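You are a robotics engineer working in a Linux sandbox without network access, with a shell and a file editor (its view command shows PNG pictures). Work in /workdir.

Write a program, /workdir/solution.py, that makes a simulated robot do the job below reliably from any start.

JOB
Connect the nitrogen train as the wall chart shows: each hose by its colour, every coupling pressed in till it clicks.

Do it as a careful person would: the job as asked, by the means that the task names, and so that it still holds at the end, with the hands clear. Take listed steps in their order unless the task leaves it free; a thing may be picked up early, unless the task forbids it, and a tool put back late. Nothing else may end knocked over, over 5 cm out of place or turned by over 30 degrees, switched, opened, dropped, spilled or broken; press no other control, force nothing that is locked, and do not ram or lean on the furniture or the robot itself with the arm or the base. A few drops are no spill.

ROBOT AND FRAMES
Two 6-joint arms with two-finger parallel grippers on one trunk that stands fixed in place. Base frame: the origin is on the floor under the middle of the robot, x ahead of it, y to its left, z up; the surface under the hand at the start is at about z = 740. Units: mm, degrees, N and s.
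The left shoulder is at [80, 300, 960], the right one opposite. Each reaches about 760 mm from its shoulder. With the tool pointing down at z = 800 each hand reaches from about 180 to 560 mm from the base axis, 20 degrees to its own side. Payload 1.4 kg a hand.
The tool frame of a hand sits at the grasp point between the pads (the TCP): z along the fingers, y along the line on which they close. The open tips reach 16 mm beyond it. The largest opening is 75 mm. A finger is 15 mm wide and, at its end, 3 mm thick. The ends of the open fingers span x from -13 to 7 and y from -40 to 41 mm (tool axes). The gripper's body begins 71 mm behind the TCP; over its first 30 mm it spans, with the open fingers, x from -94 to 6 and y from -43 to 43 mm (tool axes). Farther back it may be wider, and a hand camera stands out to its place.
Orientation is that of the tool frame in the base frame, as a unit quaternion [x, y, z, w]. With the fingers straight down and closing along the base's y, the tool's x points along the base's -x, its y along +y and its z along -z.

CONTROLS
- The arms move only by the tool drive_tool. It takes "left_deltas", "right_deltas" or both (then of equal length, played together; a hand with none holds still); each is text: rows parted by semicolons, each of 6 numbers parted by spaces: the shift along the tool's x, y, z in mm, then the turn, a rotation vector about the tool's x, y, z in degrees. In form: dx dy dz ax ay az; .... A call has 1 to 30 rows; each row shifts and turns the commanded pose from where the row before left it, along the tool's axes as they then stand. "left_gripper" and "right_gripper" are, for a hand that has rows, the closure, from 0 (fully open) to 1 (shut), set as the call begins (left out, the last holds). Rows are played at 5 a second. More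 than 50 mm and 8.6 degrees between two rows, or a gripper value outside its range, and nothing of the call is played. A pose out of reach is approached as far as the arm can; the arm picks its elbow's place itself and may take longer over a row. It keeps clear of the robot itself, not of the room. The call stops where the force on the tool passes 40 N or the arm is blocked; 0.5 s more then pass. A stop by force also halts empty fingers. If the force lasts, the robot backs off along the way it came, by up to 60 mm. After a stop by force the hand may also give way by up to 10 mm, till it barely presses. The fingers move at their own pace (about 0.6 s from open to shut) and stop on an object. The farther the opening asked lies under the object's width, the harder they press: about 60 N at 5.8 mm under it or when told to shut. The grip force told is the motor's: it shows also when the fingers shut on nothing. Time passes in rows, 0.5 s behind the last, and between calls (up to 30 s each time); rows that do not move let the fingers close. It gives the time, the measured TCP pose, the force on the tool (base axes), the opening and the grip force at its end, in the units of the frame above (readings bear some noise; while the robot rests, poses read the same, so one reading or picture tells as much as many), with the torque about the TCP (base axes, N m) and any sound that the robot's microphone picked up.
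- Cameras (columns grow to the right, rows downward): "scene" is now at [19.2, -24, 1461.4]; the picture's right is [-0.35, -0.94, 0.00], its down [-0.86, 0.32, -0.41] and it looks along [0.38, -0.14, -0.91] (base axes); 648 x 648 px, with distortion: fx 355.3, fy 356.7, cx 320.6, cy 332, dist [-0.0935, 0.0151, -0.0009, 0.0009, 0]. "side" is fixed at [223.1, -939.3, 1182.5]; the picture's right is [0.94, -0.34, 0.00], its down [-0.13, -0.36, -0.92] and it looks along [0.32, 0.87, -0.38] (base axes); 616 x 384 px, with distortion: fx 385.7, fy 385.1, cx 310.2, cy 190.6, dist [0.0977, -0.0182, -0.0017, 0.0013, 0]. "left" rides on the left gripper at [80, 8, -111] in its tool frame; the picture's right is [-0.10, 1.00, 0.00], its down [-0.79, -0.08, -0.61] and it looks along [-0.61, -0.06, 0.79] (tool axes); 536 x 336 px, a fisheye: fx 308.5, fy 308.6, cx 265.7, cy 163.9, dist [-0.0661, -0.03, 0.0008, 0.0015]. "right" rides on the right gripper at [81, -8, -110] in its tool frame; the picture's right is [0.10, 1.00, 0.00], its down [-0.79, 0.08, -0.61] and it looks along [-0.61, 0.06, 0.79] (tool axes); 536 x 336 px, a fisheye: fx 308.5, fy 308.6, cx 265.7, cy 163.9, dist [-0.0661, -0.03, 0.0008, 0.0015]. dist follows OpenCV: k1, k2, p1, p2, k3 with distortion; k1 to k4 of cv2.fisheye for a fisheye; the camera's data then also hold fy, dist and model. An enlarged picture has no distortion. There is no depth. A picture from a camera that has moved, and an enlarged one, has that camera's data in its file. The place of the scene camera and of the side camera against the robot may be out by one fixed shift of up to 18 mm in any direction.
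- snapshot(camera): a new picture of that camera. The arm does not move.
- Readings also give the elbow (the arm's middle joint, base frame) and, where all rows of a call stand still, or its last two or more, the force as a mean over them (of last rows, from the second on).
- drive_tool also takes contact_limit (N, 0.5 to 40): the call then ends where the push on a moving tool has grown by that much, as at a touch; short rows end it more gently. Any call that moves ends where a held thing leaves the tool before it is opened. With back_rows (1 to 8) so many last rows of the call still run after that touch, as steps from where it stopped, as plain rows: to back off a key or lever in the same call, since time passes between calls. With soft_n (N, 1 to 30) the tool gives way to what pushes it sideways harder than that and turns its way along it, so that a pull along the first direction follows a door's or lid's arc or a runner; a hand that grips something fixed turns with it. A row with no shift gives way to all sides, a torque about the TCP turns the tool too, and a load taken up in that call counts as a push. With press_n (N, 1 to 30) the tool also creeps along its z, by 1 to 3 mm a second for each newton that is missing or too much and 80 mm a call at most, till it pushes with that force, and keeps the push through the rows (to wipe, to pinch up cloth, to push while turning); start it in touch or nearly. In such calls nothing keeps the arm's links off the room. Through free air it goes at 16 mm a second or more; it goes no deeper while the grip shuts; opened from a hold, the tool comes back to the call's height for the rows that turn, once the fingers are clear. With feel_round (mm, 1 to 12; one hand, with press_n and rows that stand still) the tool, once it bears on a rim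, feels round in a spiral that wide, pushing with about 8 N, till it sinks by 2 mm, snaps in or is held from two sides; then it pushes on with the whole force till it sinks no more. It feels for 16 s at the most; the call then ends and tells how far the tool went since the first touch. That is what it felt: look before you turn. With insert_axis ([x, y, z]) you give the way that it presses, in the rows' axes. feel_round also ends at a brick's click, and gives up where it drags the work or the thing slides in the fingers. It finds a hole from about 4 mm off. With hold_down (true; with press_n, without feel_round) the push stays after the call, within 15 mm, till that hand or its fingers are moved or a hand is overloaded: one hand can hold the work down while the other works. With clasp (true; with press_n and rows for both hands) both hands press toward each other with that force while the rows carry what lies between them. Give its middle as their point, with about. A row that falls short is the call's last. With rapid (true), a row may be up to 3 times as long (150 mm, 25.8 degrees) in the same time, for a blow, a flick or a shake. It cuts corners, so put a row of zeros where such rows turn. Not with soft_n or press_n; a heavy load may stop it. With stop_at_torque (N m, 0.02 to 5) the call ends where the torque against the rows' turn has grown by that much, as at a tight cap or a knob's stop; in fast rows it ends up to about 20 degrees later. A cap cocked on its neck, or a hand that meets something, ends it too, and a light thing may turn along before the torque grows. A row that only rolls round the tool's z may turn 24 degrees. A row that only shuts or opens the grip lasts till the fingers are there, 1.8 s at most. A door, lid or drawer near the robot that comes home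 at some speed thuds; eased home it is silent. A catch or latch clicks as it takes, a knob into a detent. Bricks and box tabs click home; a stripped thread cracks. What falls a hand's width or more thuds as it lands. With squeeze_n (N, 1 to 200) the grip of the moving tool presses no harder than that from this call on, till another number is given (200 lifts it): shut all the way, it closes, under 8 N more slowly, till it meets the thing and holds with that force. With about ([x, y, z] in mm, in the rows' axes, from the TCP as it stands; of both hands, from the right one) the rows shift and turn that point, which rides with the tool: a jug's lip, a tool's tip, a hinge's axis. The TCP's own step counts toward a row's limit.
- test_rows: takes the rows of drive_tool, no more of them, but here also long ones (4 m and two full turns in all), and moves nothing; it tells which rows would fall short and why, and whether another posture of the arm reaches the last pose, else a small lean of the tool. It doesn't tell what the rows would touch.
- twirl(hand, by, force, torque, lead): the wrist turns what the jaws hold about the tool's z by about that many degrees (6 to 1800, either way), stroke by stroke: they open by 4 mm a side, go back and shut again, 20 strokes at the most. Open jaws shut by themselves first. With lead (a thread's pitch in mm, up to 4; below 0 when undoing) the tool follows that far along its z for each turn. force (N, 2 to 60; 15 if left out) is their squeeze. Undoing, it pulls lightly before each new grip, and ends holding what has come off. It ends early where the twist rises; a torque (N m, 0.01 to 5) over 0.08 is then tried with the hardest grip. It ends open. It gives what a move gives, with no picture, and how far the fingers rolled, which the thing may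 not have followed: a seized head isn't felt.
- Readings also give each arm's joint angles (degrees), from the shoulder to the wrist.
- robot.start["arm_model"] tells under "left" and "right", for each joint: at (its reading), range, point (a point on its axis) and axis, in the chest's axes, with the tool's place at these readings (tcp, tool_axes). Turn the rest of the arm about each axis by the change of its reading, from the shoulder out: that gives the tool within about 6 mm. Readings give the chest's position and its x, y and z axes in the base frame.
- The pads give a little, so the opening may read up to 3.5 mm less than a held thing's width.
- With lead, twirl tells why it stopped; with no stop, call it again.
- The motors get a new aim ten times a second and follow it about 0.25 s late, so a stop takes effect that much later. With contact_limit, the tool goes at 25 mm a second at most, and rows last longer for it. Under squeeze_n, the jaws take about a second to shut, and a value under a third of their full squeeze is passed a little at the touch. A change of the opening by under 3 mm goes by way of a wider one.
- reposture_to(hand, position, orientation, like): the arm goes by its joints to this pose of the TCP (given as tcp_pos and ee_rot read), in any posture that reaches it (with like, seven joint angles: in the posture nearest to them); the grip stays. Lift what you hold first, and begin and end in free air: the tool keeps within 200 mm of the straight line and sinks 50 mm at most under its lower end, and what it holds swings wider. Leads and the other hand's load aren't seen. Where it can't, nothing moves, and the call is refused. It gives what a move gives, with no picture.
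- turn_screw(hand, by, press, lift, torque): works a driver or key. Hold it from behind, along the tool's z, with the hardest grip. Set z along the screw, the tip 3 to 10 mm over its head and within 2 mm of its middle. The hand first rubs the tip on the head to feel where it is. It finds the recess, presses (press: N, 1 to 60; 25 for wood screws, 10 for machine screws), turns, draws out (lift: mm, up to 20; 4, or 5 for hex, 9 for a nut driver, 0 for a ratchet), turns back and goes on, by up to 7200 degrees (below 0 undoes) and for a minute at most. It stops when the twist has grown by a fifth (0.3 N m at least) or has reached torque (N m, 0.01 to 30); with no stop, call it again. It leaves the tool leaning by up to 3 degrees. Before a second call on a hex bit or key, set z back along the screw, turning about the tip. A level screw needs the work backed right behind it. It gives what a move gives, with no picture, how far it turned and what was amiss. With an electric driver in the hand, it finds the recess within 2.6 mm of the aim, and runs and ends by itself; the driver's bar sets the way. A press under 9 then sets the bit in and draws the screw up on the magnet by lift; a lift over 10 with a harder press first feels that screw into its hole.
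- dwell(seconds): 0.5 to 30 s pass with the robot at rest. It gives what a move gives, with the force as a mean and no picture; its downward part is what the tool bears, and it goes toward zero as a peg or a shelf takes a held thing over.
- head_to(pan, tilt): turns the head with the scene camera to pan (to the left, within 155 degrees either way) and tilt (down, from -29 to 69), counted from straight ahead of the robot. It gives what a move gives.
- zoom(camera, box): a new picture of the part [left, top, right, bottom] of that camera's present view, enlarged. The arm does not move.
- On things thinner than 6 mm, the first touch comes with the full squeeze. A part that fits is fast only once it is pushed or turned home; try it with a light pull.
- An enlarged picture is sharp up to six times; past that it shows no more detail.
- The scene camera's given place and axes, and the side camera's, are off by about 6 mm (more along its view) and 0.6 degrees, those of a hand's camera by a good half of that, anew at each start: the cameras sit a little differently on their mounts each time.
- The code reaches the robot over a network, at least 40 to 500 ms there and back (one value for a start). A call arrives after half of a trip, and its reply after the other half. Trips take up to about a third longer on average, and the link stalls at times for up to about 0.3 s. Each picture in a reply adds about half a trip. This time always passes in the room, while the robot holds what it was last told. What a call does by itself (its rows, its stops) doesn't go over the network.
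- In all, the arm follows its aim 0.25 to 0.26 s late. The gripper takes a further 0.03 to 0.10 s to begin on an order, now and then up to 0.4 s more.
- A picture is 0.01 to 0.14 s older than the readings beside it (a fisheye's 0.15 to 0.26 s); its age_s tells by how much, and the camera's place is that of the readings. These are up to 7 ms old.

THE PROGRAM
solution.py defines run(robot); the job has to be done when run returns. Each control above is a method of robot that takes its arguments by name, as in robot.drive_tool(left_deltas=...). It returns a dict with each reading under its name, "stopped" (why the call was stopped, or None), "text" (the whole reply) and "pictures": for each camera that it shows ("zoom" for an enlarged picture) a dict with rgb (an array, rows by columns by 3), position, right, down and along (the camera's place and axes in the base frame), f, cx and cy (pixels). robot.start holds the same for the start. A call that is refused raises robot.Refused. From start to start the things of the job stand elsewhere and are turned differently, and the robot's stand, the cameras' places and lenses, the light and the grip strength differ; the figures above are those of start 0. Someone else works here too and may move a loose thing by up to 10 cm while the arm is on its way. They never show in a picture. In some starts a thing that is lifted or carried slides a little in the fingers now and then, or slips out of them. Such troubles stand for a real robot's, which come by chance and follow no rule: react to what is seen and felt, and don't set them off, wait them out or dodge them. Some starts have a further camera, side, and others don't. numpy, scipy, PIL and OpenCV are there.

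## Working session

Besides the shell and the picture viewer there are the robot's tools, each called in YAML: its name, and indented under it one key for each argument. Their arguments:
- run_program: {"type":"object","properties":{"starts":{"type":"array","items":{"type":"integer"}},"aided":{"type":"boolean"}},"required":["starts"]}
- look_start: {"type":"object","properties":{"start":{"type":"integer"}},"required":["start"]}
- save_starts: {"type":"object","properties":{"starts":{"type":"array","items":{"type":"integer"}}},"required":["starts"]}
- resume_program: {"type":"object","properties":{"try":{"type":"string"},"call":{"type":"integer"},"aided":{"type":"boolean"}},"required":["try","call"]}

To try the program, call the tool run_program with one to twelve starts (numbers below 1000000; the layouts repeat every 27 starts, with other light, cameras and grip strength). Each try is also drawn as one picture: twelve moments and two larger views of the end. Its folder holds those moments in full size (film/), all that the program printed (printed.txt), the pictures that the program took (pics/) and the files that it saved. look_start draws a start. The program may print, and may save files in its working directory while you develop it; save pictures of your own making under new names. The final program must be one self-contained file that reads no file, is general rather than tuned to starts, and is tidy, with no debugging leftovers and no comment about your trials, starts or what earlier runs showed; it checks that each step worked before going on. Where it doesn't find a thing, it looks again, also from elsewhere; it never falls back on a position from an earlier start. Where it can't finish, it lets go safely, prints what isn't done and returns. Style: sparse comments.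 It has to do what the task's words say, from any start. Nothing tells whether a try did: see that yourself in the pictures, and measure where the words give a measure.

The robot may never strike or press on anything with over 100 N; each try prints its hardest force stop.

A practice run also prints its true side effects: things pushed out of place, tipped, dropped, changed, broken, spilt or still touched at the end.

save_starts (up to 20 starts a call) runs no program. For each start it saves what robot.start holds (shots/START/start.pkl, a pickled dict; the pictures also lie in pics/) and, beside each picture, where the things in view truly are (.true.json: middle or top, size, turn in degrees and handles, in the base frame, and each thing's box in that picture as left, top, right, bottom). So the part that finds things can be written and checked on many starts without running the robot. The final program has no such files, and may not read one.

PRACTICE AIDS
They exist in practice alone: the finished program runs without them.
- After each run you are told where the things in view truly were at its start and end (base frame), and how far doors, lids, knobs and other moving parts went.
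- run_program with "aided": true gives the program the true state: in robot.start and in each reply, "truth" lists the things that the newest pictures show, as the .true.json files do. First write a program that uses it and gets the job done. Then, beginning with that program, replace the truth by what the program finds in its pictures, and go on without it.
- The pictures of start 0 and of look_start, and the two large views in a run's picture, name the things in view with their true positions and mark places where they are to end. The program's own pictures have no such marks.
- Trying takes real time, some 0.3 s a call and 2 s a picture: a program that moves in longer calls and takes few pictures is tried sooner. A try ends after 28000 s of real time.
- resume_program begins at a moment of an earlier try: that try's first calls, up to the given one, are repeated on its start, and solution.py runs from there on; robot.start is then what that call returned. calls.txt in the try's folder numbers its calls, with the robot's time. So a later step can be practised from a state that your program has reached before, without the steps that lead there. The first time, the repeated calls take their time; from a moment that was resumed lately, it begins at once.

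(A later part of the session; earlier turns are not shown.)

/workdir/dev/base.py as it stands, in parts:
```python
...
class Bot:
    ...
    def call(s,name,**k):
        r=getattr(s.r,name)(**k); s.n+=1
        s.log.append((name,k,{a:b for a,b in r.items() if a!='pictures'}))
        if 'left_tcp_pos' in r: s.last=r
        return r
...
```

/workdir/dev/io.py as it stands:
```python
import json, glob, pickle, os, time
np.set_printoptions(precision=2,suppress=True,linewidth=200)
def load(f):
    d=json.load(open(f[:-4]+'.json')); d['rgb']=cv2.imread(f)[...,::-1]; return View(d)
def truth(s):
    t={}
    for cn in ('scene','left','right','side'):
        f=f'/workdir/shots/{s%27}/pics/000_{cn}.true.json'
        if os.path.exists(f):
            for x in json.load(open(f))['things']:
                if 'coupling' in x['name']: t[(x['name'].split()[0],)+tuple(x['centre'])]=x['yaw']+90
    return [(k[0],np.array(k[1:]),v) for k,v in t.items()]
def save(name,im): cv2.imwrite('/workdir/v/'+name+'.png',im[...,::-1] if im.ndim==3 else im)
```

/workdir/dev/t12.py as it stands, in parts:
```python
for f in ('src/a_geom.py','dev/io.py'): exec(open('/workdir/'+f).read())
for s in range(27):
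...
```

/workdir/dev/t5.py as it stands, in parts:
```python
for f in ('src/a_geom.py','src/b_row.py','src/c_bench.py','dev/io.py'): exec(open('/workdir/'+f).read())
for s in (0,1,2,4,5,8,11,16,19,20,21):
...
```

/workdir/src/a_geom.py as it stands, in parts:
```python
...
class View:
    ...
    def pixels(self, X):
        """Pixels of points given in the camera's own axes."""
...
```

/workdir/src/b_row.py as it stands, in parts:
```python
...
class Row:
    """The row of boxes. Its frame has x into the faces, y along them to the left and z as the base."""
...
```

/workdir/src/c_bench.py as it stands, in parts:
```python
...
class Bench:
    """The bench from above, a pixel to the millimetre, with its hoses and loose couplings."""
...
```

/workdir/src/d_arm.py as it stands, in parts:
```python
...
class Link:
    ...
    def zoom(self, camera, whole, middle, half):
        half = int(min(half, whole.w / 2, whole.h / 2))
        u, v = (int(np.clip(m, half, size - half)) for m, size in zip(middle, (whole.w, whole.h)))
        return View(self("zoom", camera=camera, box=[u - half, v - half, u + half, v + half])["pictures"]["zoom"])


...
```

run_program:
  starts: [3,6,7,10,12,13,14]
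  aided: true

```text
start 3: the program ran to its end; ended at 15 s after 13 calls; force stops 0; side effects: none; picture: runs/022_start3/film.png
truly, at the start (base frame, mm): blue hose middle [305.0, 141.0, 743.0]; blue coupling middle [405.0, 113.0, 747.0], turned -120.0 degrees; blue coupling middle [381.0, 69.0, 747.0], turned -120.0 degrees; red hose middle [378.0, 168.0, 748.0]; red coupling middle [485.0, 167.0, 747.0], turned -99.0 degrees; red coupling middle [477.0, 118.0, 747.0], turned -99.0 degrees; yellow hose middle [266.0, -275.0, 743.0]; yellow coupling middle [366.0, -244.0, 747.0], turned -87.0 degrees; yellow coupling middle [369.0, -294.0, 747.0], turned -87.0 degrees; green hose middle [350.0, 2.0, 743.0]; green coupling middle [455.0, -1.0, 747.0], turned -106.0 degrees; green coupling middle [441.0, -50.0, 747.0], turned -106.0 degrees; black hose middle [269.0, -393.0, 743.0]; black coupling middle [373.0, -382.0, 747.0], turned -98.0 degrees; black coupling middle [367.0, -432.0, 747.0], turned -98.0 degrees
truly, at the end (base frame, mm): blue hose middle [305.0, 141.0, 743.0]; blue coupling middle [405.0, 113.0, 747.0], turned -120.0 degrees; blue coupling middle [381.0, 69.0, 747.0], turned -120.0 degrees; red hose middle [378.0, 168.0, 748.0]; red coupling middle [485.0, 167.0, 747.0], turned -99.0 degrees; red coupling middle [477.0, 118.0, 747.0], turned -99.0 degrees; yellow hose middle [266.0, -275.0, 743.0]; yellow coupling middle [366.0, -244.0, 747.0], turned -87.0 degrees; yellow coupling middle [369.0, -294.0, 747.0], turned -87.0 degrees; green hose middle [350.0, 2.0, 743.0]; green coupling middle [455.0, -1.0, 747.0], turned -106.0 degrees; green coupling middle [441.0, -50.0, 747.0], turned -106.0 degrees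; black hose middle [269.0, -393.0, 743.0]; black coupling middle [373.0, -382.0, 747.0], turned -98.0 degrees; black coupling middle [367.0, -432.0, 747.0], turned -98.0 degrees
13:54:59 20

start 6: the program ran to its end; ended at 13 s after 13 calls; force stops 0; side effects: none; picture: runs/022_start6/film.png
truly, at the start (base frame, mm): blue hose middle [335.0, 160.0, 751.0]; blue coupling middle [425.0, 221.0, 747.0], turned -69.0 degrees; blue coupling middle [443.0, 174.0, 747.0], turned -69.0 degrees; red hose middle [318.0, 322.0, 743.0]; red coupling middle [399.0, 389.0, 747.0], turned -64.0 degrees; red coupling middle [420.0, 344.0, 747.0], turned -64.0 degrees; yellow hose middle [240.0, -107.0, 745.0]; yellow coupling middle [339.0, -62.0, 747.0], turned -77.0 degrees; yellow coupling middle [339.0, -111.0, 748.0], turned -78.0 degrees; green hose middle [263.0, 145.0, 743.0]; green coupling middle [364.0, 115.0, 747.0], turned -121.0 degrees; green coupling middle [338.0, 72.0, 747.0], turned -121.0 degrees; black hose middle [297.0, -179.0, 743.0]; black coupling middle [393.0, -220.0, 747.0], turned -127.0 degrees; black coupling middle [363.0, -260.0, 747.0], turned -127.0 degrees
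truly, at the end (base frame, mm): blue hose middle [335.0, 160.0, 751.0]; blue coupling middle [425.0, 221.0, 747.0], turned -69.0 degrees; blue coupling middle [443.0, 174.0, 747.0], turned -69.0 degrees; red hose middle [318.0, 322.0, 743.0]; red coupling middle [399.0, 389.0, 747.0], turned -64.0 degrees; red coupling middle [420.0, 344.0, 747.0], turned -64.0 degrees; yellow hose middle [240.0, -107.0, 745.0]; yellow coupling middle [339.0, -62.0, 747.0], turned -77.0 degrees; yellow coupling middle [339.0, -111.0, 748.0], turned -78.0 degrees; green hose middle [263.0, 145.0, 743.0]; green coupling middle [364.0, 115.0, 747.0], turned -121.0 degrees; green coupling middle [338.0, 72.0, 747.0], turned -121.0 degrees; black hose middle [297.0, -179.0, 743.0]; black coupling middle [393.0, -220.0, 747.0], turned -127.0 degrees; black coupling middle [363.0, -260.0, 747.0], turned -127.0 degrees
13:54:59 18

start 7: the program ran to its end; ended at 13 s after 13 calls; force stops 0; side effects: none; picture: runs/022_start7/film.png
truly, at the start (base frame, mm): blue hose middle [259.0, 55.0, 743.0]; blue coupling middle [325.0, 136.0, 747.0], turned -53.0 degrees; blue coupling middle [355.0, 96.0, 747.0], turned -53.0 degrees; red hose middle [279.0, 330.0, 743.0]; red coupling middle [380.0, 304.0, 747.0], turned -118.0 degrees; red coupling middle [356.0, 260.0, 747.0], turned -118.0 degrees; yellow hose middle [232.0, -233.0, 747.0]; yellow coupling middle [306.0, -173.0, 747.0], turned -68.0 degrees; yellow coupling middle [343.0, -206.0, 748.0], turned -67.0 degrees; green hose middle [304.0, -50.0, 743.0]; green coupling middle [379.0, 22.0, 747.0], turned -60.0 degrees; green coupling middle [405.0, -21.0, 747.0], turned -60.0 degrees; black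 hose middle [229.0, -264.0, 743.0]; black coupling middle [334.0, -283.0, 747.0], turned -114.0 degrees; black coupling middle [308.0, -330.0, 747.0], turned -114.0 degrees
truly, at the end (base frame, mm): blue hose middle [259.0, 55.0, 743.0]; blue coupling middle [325.0, 136.0, 747.0], turned -53.0 degrees; blue coupling middle [355.0, 96.0, 747.0], turned -53.0 degrees; red hose middle [279.0, 330.0, 743.0]; red coupling middle [380.0, 304.0, 747.0], turned -118.0 degrees; red coupling middle [356.0, 260.0, 747.0], turned -118.0 degrees; yellow hose middle [232.0, -233.0, 747.0]; yellow coupling middle [306.0, -173.0, 747.0], turned -68.0 degrees; yellow coupling middle [343.0, -206.0, 748.0], turned -67.0 degrees; green hose middle [304.0, -50.0, 743.0]; green coupling middle [379.0, 22.0, 747.0], turned -60.0 degrees; green coupling middle [405.0, -21.0, 747.0], turned -60.0 degrees; black hose middle [229.0, -264.0, 743.0]; black coupling middle [334.0, -283.0, 747.0], turned -114.0 degrees; black coupling middle [308.0, -330.0, 747.0], turned -114.0 degrees; funnel middle [-60.0, 790.0, 962.0], turned -160.0 degrees
13:54:57 19

start 10: the program ran to its end; ended at 15 s after 13 calls; force stops 0; side effects: none; picture: runs/022_start10/film.png
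truly, at the start (base frame, mm): blue hose middle [332.0, -6.0, 743.0]; blue coupling middle [403.0, 71.0, 747.0], turned -57.0 degrees; blue coupling middle [431.0, 29.0, 747.0], turned -57.0 degrees; red hose middle [268.0, 170.0, 743.0]; red coupling middle [368.0, 200.0, 747.0], turned -87.0 degrees; red coupling middle [371.0, 150.0, 747.0], turned -87.0 degrees; yellow hose middle [235.0, -234.0, 743.0]; yellow coupling middle [333.0, -272.0, 747.0], turned -125.0 degrees; yellow coupling middle [304.0, -313.0, 747.0], turned -125.0 degrees; green hose middle [295.0, -216.0, 749.0]; green coupling middle [382.0, -150.0, 747.0], turned -66.0 degrees; green coupling middle [403.0, -196.0, 747.0], turned -66.0 degrees; black hose middle [312.0, -479.0, 743.0]; black coupling middle [411.0, -442.0, 747.0], turned -83.0 degrees; black coupling middle [416.0, -492.0, 747.0], turned -83.0 degrees
truly, at the end (base frame, mm): blue hose middle [332.0, -6.0, 743.0]; blue coupling middle [403.0, 71.0, 747.0], turned -57.0 degrees; blue coupling middle [431.0, 29.0, 747.0], turned -57.0 degrees; red hose middle [268.0, 170.0, 743.0]; red coupling middle [368.0, 200.0, 747.0], turned -87.0 degrees; red coupling middle [371.0, 150.0, 747.0], turned -87.0 degrees; yellow hose middle [235.0, -234.0, 743.0]; yellow coupling middle [333.0, -272.0, 747.0], turned -125.0 degrees; yellow coupling middle [304.0, -313.0, 747.0], turned -125.0 degrees; green hose middle [295.0, -216.0, 749.0]; green coupling middle [382.0, -150.0, 747.0], turned -66.0 degrees; green coupling middle [403.0, -196.0, 747.0], turned -66.0 degrees; black hose middle [312.0, -479.0, 743.0]; black coupling middle [411.0, -442.0, 747.0], turned -83.0 degrees; black coupling middle [416.0, -492.0, 747.0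], turned -83.0 degrees
13:54:25 24

start 12: the program ran to its end; ended at 12 s after 13 calls; force stops 0; side effects: none; picture: runs/022_start12/film.png
truly, at the start (base frame, mm): blue hose middle [272.0, 204.0, 743.0]; blue coupling middle [372.0, 233.0, 747.0], turned -88.0 degrees; blue coupling middle [374.0, 183.0, 747.0], turned -88.0 degrees; red hose middle [307.0, 325.0, 743.0]; red coupling middle [410.0, 343.0, 747.0], turned -94.0 degrees; red coupling middle [407.0, 293.0, 747.0], turned -94.0 degrees; yellow hose middle [322.0, -207.0, 752.0]; yellow coupling middle [400.0, -133.0, 747.0], turned -59.0 degrees; yellow coupling middle [426.0, -176.0, 747.0], turned -59.0 degrees; green hose middle [231.0, 1.0, 743.0]; green coupling middle [334.0, 20.0, 747.0], turned -93.0 degrees; green coupling middle [331.0, -30.0, 747.0], turned -93.0 degrees; black hose middle [276.0, -214.0, 743.0]; black coupling middle [380.0, -233.0, 747.0], turned -114.0 degrees; black coupling middle [359.0, -278.0, 747.0], turned -114.0 degrees
truly, at the end (base frame, mm): blue hose middle [272.0, 204.0, 743.0]; blue coupling middle [372.0, 233.0, 747.0], turned -88.0 degrees; blue coupling middle [374.0, 183.0, 747.0], turned -88.0 degrees; red hose middle [307.0, 325.0, 743.0]; red coupling middle [410.0, 343.0, 747.0], turned -94.0 degrees; red coupling middle [407.0, 293.0, 747.0], turned -94.0 degrees; yellow hose middle [322.0, -207.0, 752.0]; yellow coupling middle [400.0, -133.0, 747.0], turned -59.0 degrees; yellow coupling middle [426.0, -176.0, 747.0], turned -59.0 degrees; green hose middle [231.0, 1.0, 743.0]; green coupling middle [334.0, 20.0, 747.0], turned -93.0 degrees; green coupling middle [331.0, -30.0, 747.0], turned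 -93.0 degrees; black hose middle [276.0, -214.0, 743.0]; black coupling middle [380.0, -233.0, 747.0], turned -114.0 degrees; black coupling middle [359.0, -278.0, 747.0], turned -114.0 degrees
13:54:27 22

start 13: the program ran to its end; ended at 10 s after 13 calls; force stops 0; side effects: none; picture: runs/022_start13/film.png
truly, at the start (base frame, mm): blue hose middle [365.0, 68.0, 743.0]; blue coupling middle [458.0, 117.0, 747.0], turned -76.0 degrees; blue coupling middle [470.0, 69.0, 747.0], turned -76.0 degrees; red hose middle [339.0, 187.0, 743.0]; red coupling middle [431.0, 237.0, 747.0], turned -75.0 degrees; red coupling middle [444.0, 189.0, 747.0], turned -75.0 degrees; yellow hose middle [282.0, -162.0, 745.0]; yellow coupling middle [378.0, -129.0, 748.0], turned -85.0 degrees; yellow coupling middle [389.0, -172.0, 747.0], turned -82.0 degrees; green hose middle [323.0, -83.0, 743.0]; green coupling middle [400.0, -11.0, 747.0], turned -61.0 degrees; green coupling middle [424.0, -55.0, 747.0], turned -60.0 degrees; black hose middle [367.0, -257.0, 743.0]; black coupling middle [473.0, -241.0, 747.0], turned -95.0 degrees; black coupling middle [465.0, -290.0, 747.0], turned -93.0 degrees
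truly, at the end (base frame, mm): blue hose middle [365.0, 68.0, 743.0]; blue coupling middle [458.0, 117.0, 747.0], turned -76.0 degrees; blue coupling middle [470.0, 69.0, 747.0], turned -76.0 degrees; red hose middle [339.0, 187.0, 743.0]; red coupling middle [431.0, 237.0, 747.0], turned -75.0 degrees; red coupling middle [444.0, 189.0, 747.0], turned -75.0 degrees; yellow hose middle [282.0, -162.0, 745.0]; yellow coupling middle [378.0, -129.0, 748.0], turned -85.0 degrees; yellow coupling middle [389.0, -172.0, 747.0], turned -82.0 degrees; green hose middle [323.0, -83.0, 743.0]; green coupling middle [400.0, -11.0, 747.0], turned -61.0 degrees; green coupling middle [424.0, -55.0, 747.0], turned -60.0 degrees; black hose middle [367.0, -257.0, 743.0]; black coupling middle [473.0, -241.0, 747.0], turned -95.0 degrees; black coupling middle [465.0, -290.0, 747.0], turned -93.0 degrees; funnel middle [-10.0, 790.0, 962.0], turned -160.0 degrees
13:54:28 21

start 14: the program ran to its end; ended at 9 s after 13 calls; force stops 0; side effects: none; picture: runs/022_start14/film.png
truly, at the start (base frame, mm): blue hose middle [287.0, 133.0, 748.0]; blue coupling middle [376.0, 87.0, 748.0], turned -134.0 degrees; blue coupling middle [348.0, 41.0, 747.0], turned -134.0 degrees; red hose middle [261.0, 183.0, 743.0]; red coupling middle [339.0, 253.0, 747.0], turned -62.0 degrees; red coupling middle [363.0, 209.0, 747.0], turned -62.0 degrees; yellow hose middle [227.0, -153.0, 743.0]; yellow coupling middle [332.0, -146.0, 747.0], turned -100.0 degrees; yellow coupling middle [323.0, -196.0, 747.0], turned -100.0 degrees; green hose middle [335.0, -62.0, 743.0]; green coupling middle [429.0, -14.0, 747.0], turned -77.0 degrees; green coupling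 middle [440.0, -63.0, 747.0], turned -77.0 degrees; black hose middle [319.0, -411.0, 743.0]; black coupling middle [395.0, -339.0, 747.0], turned -60.0 degrees; black coupling middle [419.0, -383.0, 747.0], turned -60.0 degrees
truly, at the end (base frame, mm): blue hose middle [287.0, 133.0, 748.0]; blue coupling middle [376.0, 87.0, 748.0], turned -134.0 degrees; blue coupling middle [348.0, 41.0, 747.0], turned -134.0 degrees; red hose middle [261.0, 183.0, 743.0]; red coupling middle [339.0, 253.0, 747.0], turned -62.0 degrees; red coupling middle [363.0, 209.0, 747.0], turned -62.0 degrees; yellow hose middle [227.0, -153.0, 743.0]; yellow coupling middle [332.0, -146.0, 747.0], turned -100.0 degrees; yellow coupling middle [323.0, -196.0, 747.0], turned -100.0 degrees; green hose middle [335.0, -62.0, 743.0]; green coupling middle [429.0, -14.0, 747.0], turned -77.0 degrees; green coupling middle [440.0, -63.0, 747.0], turned -77.0 degrees; black hose middle [319.0, -411.0, 743.0]; black coupling middle [395.0, -339.0, 747.0], turned -60.0 degrees; black coupling middle [419.0, -383.0, 747.0], turned -60.0 degrees
13:54:27 19
```

run_program:
  starts: [17,18,22,23,25,26]
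  aided: true

```text
start 17: the program ran to its end; ended at 9 s after 13 calls; force stops 0; side effects: none; picture: runs/023_start17/film.png
truly, at the start (base frame, mm): blue hose middle [331.0, 63.0, 743.0]; blue coupling middle [433.0, 86.0, 747.0], turned -91.0 degrees; blue coupling middle [432.0, 36.0, 747.0], turned -91.0 degrees; red hose middle [348.0, 283.0, 743.0]; red coupling middle [451.0, 304.0, 747.0], turned -92.0 degrees; red coupling middle [449.0, 254.0, 747.0], turned -92.0 degrees; yellow hose middle [338.0, -154.0, 746.0]; yellow coupling middle [435.0, -144.0, 748.0], turned -97.0 degrees; yellow coupling middle [441.0, -170.0, 747.0], turned -87.0 degrees; green hose middle [297.0, -128.0, 745.0]; green coupling middle [356.0, -37.0, 747.0], turned -44.0 degrees; green coupling middle [368.0, -67.0, 747.0], turned -34.0 degrees; black hose middle [242.0, -373.0, 743.0]; black coupling middle [322.0, -305.0, 747.0], turned -63.0 degrees; black coupling middle [344.0, -349.0, 747.0], turned -63.0 degrees
truly, at the end (base frame, mm): blue hose middle [331.0, 63.0, 743.0]; blue coupling middle [433.0, 86.0, 747.0], turned -91.0 degrees; blue coupling middle [432.0, 36.0, 747.0], turned -91.0 degrees; red hose middle [348.0, 283.0, 743.0]; red coupling middle [451.0, 304.0, 747.0], turned -92.0 degrees; red coupling middle [449.0, 254.0, 747.0], turned -92.0 degrees; yellow hose middle [338.0, -154.0, 746.0]; yellow coupling middle [435.0, -144.0, 748.0], turned -97.0 degrees; yellow coupling middle [441.0, -170.0, 747.0], turned -87.0 degrees; green hose middle [297.0, -128.0, 745.0]; green coupling middle [356.0, -37.0, 747.0], turned -44.0 degrees; green coupling middle [368.0, -67.0, 747.0], turned -34.0 degrees;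 black hose middle [242.0, -373.0, 743.0]; black coupling middle [322.0, -305.0, 747.0], turned -63.0 degrees; black coupling middle [344.0, -349.0, 747.0], turned -63.0 degrees
13:55:56 17

start 18: the program ran to its end; ended at 9 s after 13 calls; force stops 0; side effects: none; picture: runs/023_start18/film.png
truly, at the start (base frame, mm): blue hose middle [250.0, 140.0, 745.0]; blue coupling middle [335.0, 209.0, 747.0], turned -61.0 degrees; blue coupling middle [345.0, 164.0, 748.0], turned -60.0 degrees; red hose middle [330.0, 274.0, 743.0]; red coupling middle [432.0, 273.0, 747.0], turned -96.0 degrees; red coupling middle [426.0, 223.0, 747.0], turned -96.0 degrees; yellow hose middle [299.0, -159.0, 745.0]; yellow coupling middle [390.0, -99.0, 747.0], turned -67.0 degrees; yellow coupling middle [394.0, -138.0, 748.0], turned -63.0 degrees; green hose middle [263.0, 39.0, 746.0]; green coupling middle [353.0, 75.0, 747.0], turned -84.0 degrees; green coupling middle [373.0, 32.0, 747.0], turned -83.0 degrees; black hose middle [315.0, -257.0, 746.0]; black coupling middle [398.0, -204.0, 747.0], turned -72.0 degrees; black coupling middle [425.0, -244.0, 747.0], turned -73.0 degrees
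truly, at the end (base frame, mm): blue hose middle [250.0, 140.0, 745.0]; blue coupling middle [335.0, 209.0, 747.0], turned -61.0 degrees; blue coupling middle [345.0, 164.0, 748.0], turned -60.0 degrees; red hose middle [330.0, 274.0, 743.0]; red coupling middle [432.0, 273.0, 747.0], turned -96.0 degrees; red coupling middle [426.0, 223.0, 747.0], turned -96.0 degrees; yellow hose middle [299.0, -159.0, 745.0]; yellow coupling middle [390.0, -99.0, 747.0], turned -67.0 degrees; yellow coupling middle [394.0, -138.0, 748.0], turned -63.0 degrees; green hose middle [263.0, 39.0, 746.0]; green coupling middle [353.0, 75.0, 747.0], turned -84.0 degrees; green coupling middle [373.0, 32.0, 747.0], turned -83.0 degrees; black hose middle [315.0, -257.0, 746.0]; black coupling middle [398.0, -204.0, 747.0], turned -72.0 degrees; black coupling middle [425.0, -244.0, 747.0], turned -73.0 degrees
13:55:55 18

start 22: the program ran to its end; ended at 9 s after 13 calls; force stops 0; side effects: none; picture: runs/023_start22/film.png
truly, at the start (base frame, mm): blue hose middle [324.0, 136.0, 743.0]; blue coupling middle [416.0, 187.0, 747.0], turned -75.0 degrees; blue coupling middle [429.0, 138.0, 747.0], turned -75.0 degrees; red hose middle [367.0, 234.0, 743.0]; red coupling middle [450.0, 288.0, 747.0], turned -60.0 degrees; red coupling middle [475.0, 245.0, 747.0], turned -60.0 degrees; yellow hose middle [350.0, -126.0, 747.0]; yellow coupling middle [452.0, -114.0, 747.0], turned -97.0 degrees; yellow coupling middle [450.0, -166.0, 747.0], turned -99.0 degrees; green hose middle [376.0, -30.0, 745.0]; green coupling middle [482.0, -4.0, 747.0], turned -87.0 degrees; green coupling middle [473.0, -50.0, 748.0], turned -87.0 degrees; black hose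 middle [321.0, -204.0, 745.0]; black coupling middle [430.0, -220.0, 748.0], turned -112.0 degrees; black coupling middle [393.0, -288.0, 747.0], turned -125.0 degrees
truly, at the end (base frame, mm): blue hose middle [324.0, 136.0, 743.0]; blue coupling middle [416.0, 187.0, 747.0], turned -75.0 degrees; blue coupling middle [429.0, 138.0, 747.0], turned -75.0 degrees; red hose middle [367.0, 234.0, 743.0]; red coupling middle [450.0, 288.0, 747.0], turned -60.0 degrees; red coupling middle [475.0, 245.0, 747.0], turned -60.0 degrees; yellow hose middle [350.0, -126.0, 747.0]; yellow coupling middle [452.0, -114.0, 747.0], turned -97.0 degrees; yellow coupling middle [450.0, -166.0, 747.0], turned -99.0 degrees; green hose middle [376.0, -30.0, 745.0]; green coupling middle [482.0, -4.0, 747.0], turned -87.0 degrees; green coupling middle [473.0, -50.0, 748.0], turned -87.0 degrees; black hose middle [321.0, -204.0, 745.0]; black coupling middle [430.0, -220.0, 748.0], turned -112.0 degrees; black coupling middle [393.0, -288.0, 747.0], turned -125.0 degrees
13:55:56 17

start 23: the program ran to its end; ended at 12 s after 13 calls; force stops 0; side effects: none; picture: runs/023_start23/film.png
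truly, at the start (base frame, mm): blue hose middle [320.0, 57.0, 743.0]; blue coupling middle [411.0, 110.0, 747.0], turned -74.0 degrees; blue coupling middle [425.0, 62.0, 747.0], turned -73.0 degrees; red hose middle [331.0, 237.0, 743.0]; red coupling middle [431.0, 268.0, 747.0], turned -86.0 degrees; red coupling middle [434.0, 219.0, 747.0], turned -86.0 degrees; yellow hose middle [315.0, -140.0, 745.0]; yellow coupling middle [420.0, -155.0, 747.0], turned -111.0 degrees; yellow coupling middle [397.0, -205.0, 747.0], turned -114.0 degrees; green hose middle [306.0, -110.0, 745.0]; green coupling middle [392.0, -58.0, 747.0], turned -75.0 degrees; green coupling middle [417.0, -109.0, 748.0], turned -77.0 degrees; black hose middle [259.0, -323.0, 743.0]; black coupling middle [350.0, -272.0, 747.0], turned -75.0 degrees; black coupling middle [364.0, -320.0, 747.0], turned -75.0 degrees
truly, at the end (base frame, mm): blue hose middle [320.0, 57.0, 743.0]; blue coupling middle [411.0, 110.0, 747.0], turned -74.0 degrees; blue coupling middle [425.0, 62.0, 747.0], turned -73.0 degrees; red hose middle [331.0, 237.0, 743.0]; red coupling middle [431.0, 268.0, 747.0], turned -86.0 degrees; red coupling middle [434.0, 219.0, 747.0], turned -86.0 degrees; yellow hose middle [315.0, -140.0, 745.0]; yellow coupling middle [420.0, -155.0, 747.0], turned -111.0 degrees; yellow coupling middle [397.0, -205.0, 747.0], turned -114.0 degrees; green hose middle [306.0, -110.0, 745.0]; green coupling middle [392.0, -58.0, 747.0], turned -75.0 degrees; green coupling middle [417.0, -109.0, 748.0], turned -77.0 degrees; black hose middle [259.0, -323.0, 743.0]; black coupling middle [350.0, -272.0, 747.0], turned -75.0 degrees; black coupling middle [364.0, -320.0, 747.0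], turned -75.0 degrees; funnel middle [-60.0, 790.0, 962.0], turned -160.0 degrees
13:56:23 19

start 25: the program ran to its end; ended at 9 s after 13 calls; force stops 0; side effects: none; picture: runs/023_start25/film.png
truly, at the start (base frame, mm): blue hose middle [373.0, 80.0, 747.0]; blue coupling middle [480.0, 61.0, 748.0], turned -112.0 degrees; blue coupling middle [455.0, 28.0, 747.0], turned -106.0 degrees; red hose middle [368.0, 124.0, 743.0]; red coupling middle [446.0, 195.0, 747.0], turned -61.0 degrees; red coupling middle [470.0, 151.0, 747.0], turned -61.0 degrees; yellow hose middle [326.0, -212.0, 743.0]; yellow coupling middle [400.0, -187.0, 747.0], turned -52.0 degrees; yellow coupling middle [431.0, -227.0, 747.0], turned -52.0 degrees; green hose middle [369.0, -90.0, 743.0]; green coupling middle [449.0, -22.0, 747.0], turned -64.0 degrees; green coupling middle [471.0, -67.0, 747.0], turned -64.0 degrees; black hose middle [274.0, -286.0, 743.0]; black coupling middle [378.0, -281.0, 747.0], turned -102.0 degrees; black coupling middle [368.0, -330.0, 747.0], turned -102.0 degrees
truly, at the end (base frame, mm): blue hose middle [373.0, 80.0, 747.0]; blue coupling middle [480.0, 61.0, 748.0], turned -112.0 degrees; blue coupling middle [455.0, 28.0, 747.0], turned -106.0 degrees; red hose middle [368.0, 124.0, 743.0]; red coupling middle [446.0, 195.0, 747.0], turned -61.0 degrees; red coupling middle [470.0, 151.0, 747.0], turned -61.0 degrees; yellow hose middle [326.0, -212.0, 743.0]; yellow coupling middle [400.0, -187.0, 747.0], turned -52.0 degrees; yellow coupling middle [431.0, -227.0, 747.0], turned -52.0 degrees; green hose middle [369.0, -90.0, 743.0]; green coupling middle [449.0, -22.0, 747.0], turned -64.0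 degrees; green coupling middle [471.0, -67.0, 747.0], turned -64.0 degrees; black hose middle [274.0, -286.0, 743.0]; black coupling middle [378.0, -281.0, 747.0], turned -102.0 degrees; black coupling middle [368.0, -330.0, 747.0], turned -102.0 degrees
13:56:24 17

start 26: the program ran to its end; ended at 9 s after 13 calls; force stops 0; side effects: none; picture: runs/023_start26/film.png
truly, at the start (base frame, mm): blue hose middle [280.0, 99.0, 743.0]; blue coupling middle [376.0, 141.0, 747.0], turned -80.0 degrees; blue coupling middle [384.0, 92.0, 747.0], turned -80.0 degrees; red hose middle [233.0, 253.0, 743.0]; red coupling middle [337.0, 260.0, 747.0], turned -100.0 degrees; red coupling middle [329.0, 210.0, 747.0], turned -100.0 degrees; yellow hose middle [305.0, -93.0, 747.0]; yellow coupling middle [406.0, -129.0, 748.0], turned -122.0 degrees; yellow coupling middle [376.0, -163.0, 747.0], turned -119.0 degrees; green hose middle [301.0, -80.0, 743.0]; green coupling middle [363.0, 0.0, 747.0], turned -55.0 degrees; green coupling middle [408.0, -43.0, 747.0], turned -58.0 degrees; black hose middle [331.0, -253.0, 743.0]; black coupling middle [435.0, -240.0, 747.0], turned -97.0 degrees; black coupling middle [429.0, -289.0, 747.0], turned -96.0 degrees
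truly, at the end (base frame, mm): blue hose middle [280.0, 99.0, 743.0]; blue coupling middle [376.0, 141.0, 747.0], turned -80.0 degrees; blue coupling middle [384.0, 92.0, 747.0], turned -80.0 degrees; red hose middle [233.0, 253.0, 743.0]; red coupling middle [337.0, 260.0, 747.0], turned -100.0 degrees; red coupling middle [329.0, 210.0, 747.0], turned -100.0 degrees; yellow hose middle [305.0, -93.0, 747.0]; yellow coupling middle [406.0, -129.0, 748.0], turned -122.0 degrees; yellow coupling middle [376.0, -163.0, 747.0], turned -119.0 degrees; green hose middle [301.0, -80.0, 743.0]; green coupling middle [363.0, 0.0, 747.0], turned -55.0 degrees; green coupling middle [408.0, -43.0, 747.0], turned -58.0 degrees; black hose middle [331.0, -253.0, 743.0]; black coupling middle [435.0, -240.0, 747.0], turned -97.0 degrees; black coupling middle [429.0, -289.0, 747.0], turned -96.0 degrees; funnel middle [-60.0, 790.0, 962.0], turned -160.0 degrees
13:55:55 18
```

```bash
cd /workdir
cat >> dev/io.py <<'EOF'
SEEN=(0,1,2,3,4,5,6,7,8,10,11,12,13,14,16,17,18,19,20,21,22,23,25,26)
def layout(s):
    d=sorted(glob.glob(f'/workdir/runs/013_start{s}')+glob.glob(f'/workdir/runs/02[23]_start{s}'))[-1]
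    V=[load(f) for f in sorted(glob.glob(d+'/pics/*zoom.png'))]
    row=Row(V[:3])
    for v in V: v.T[2,3]+=row.eye_lift
    return row,V
EOF
cat > dev/t11.py <<'EOF'
for f in ('src/a_geom.py','src/b_row.py','src/c_bench.py','dev/io.py'): exec(open('/workdir/'+f).read())
ims=[]
for s in (3,6,7,10,12,13,14,17,18,22,23,25,26):
    row,V=layout(s)
    B=Bench(V[-3:],row); im=B.image[:320,130:-130].copy()
    for i,p in enumerate(row.ports):
        u,v=(B.pixels(p[:2])-[130,0]).astype(int); cv2.circle(im,(int(u),4),4,(255,0,255),-1); cv2.putText(im,str(i),(int(u)+6,14),0,0.5,(255,0,255),1)
    cv2.putText(im,'%d face %.0f y0 %.0f'%(s,row.T[0,3],row.ports[0,1]),(5,310),0,0.6,(255,255,0),2)
    ims.append(im)
save('a',np.vstack([np.hstack(ims[i:i+2]) for i in (0,2,4)]))
save('b',np.vstack([np.hstack((ims+[ims[0]*0])[i:i+2]) for i in (6,8,10,12)]))
EOF
python3 dev/t11.py
```

```text
(no output)
```

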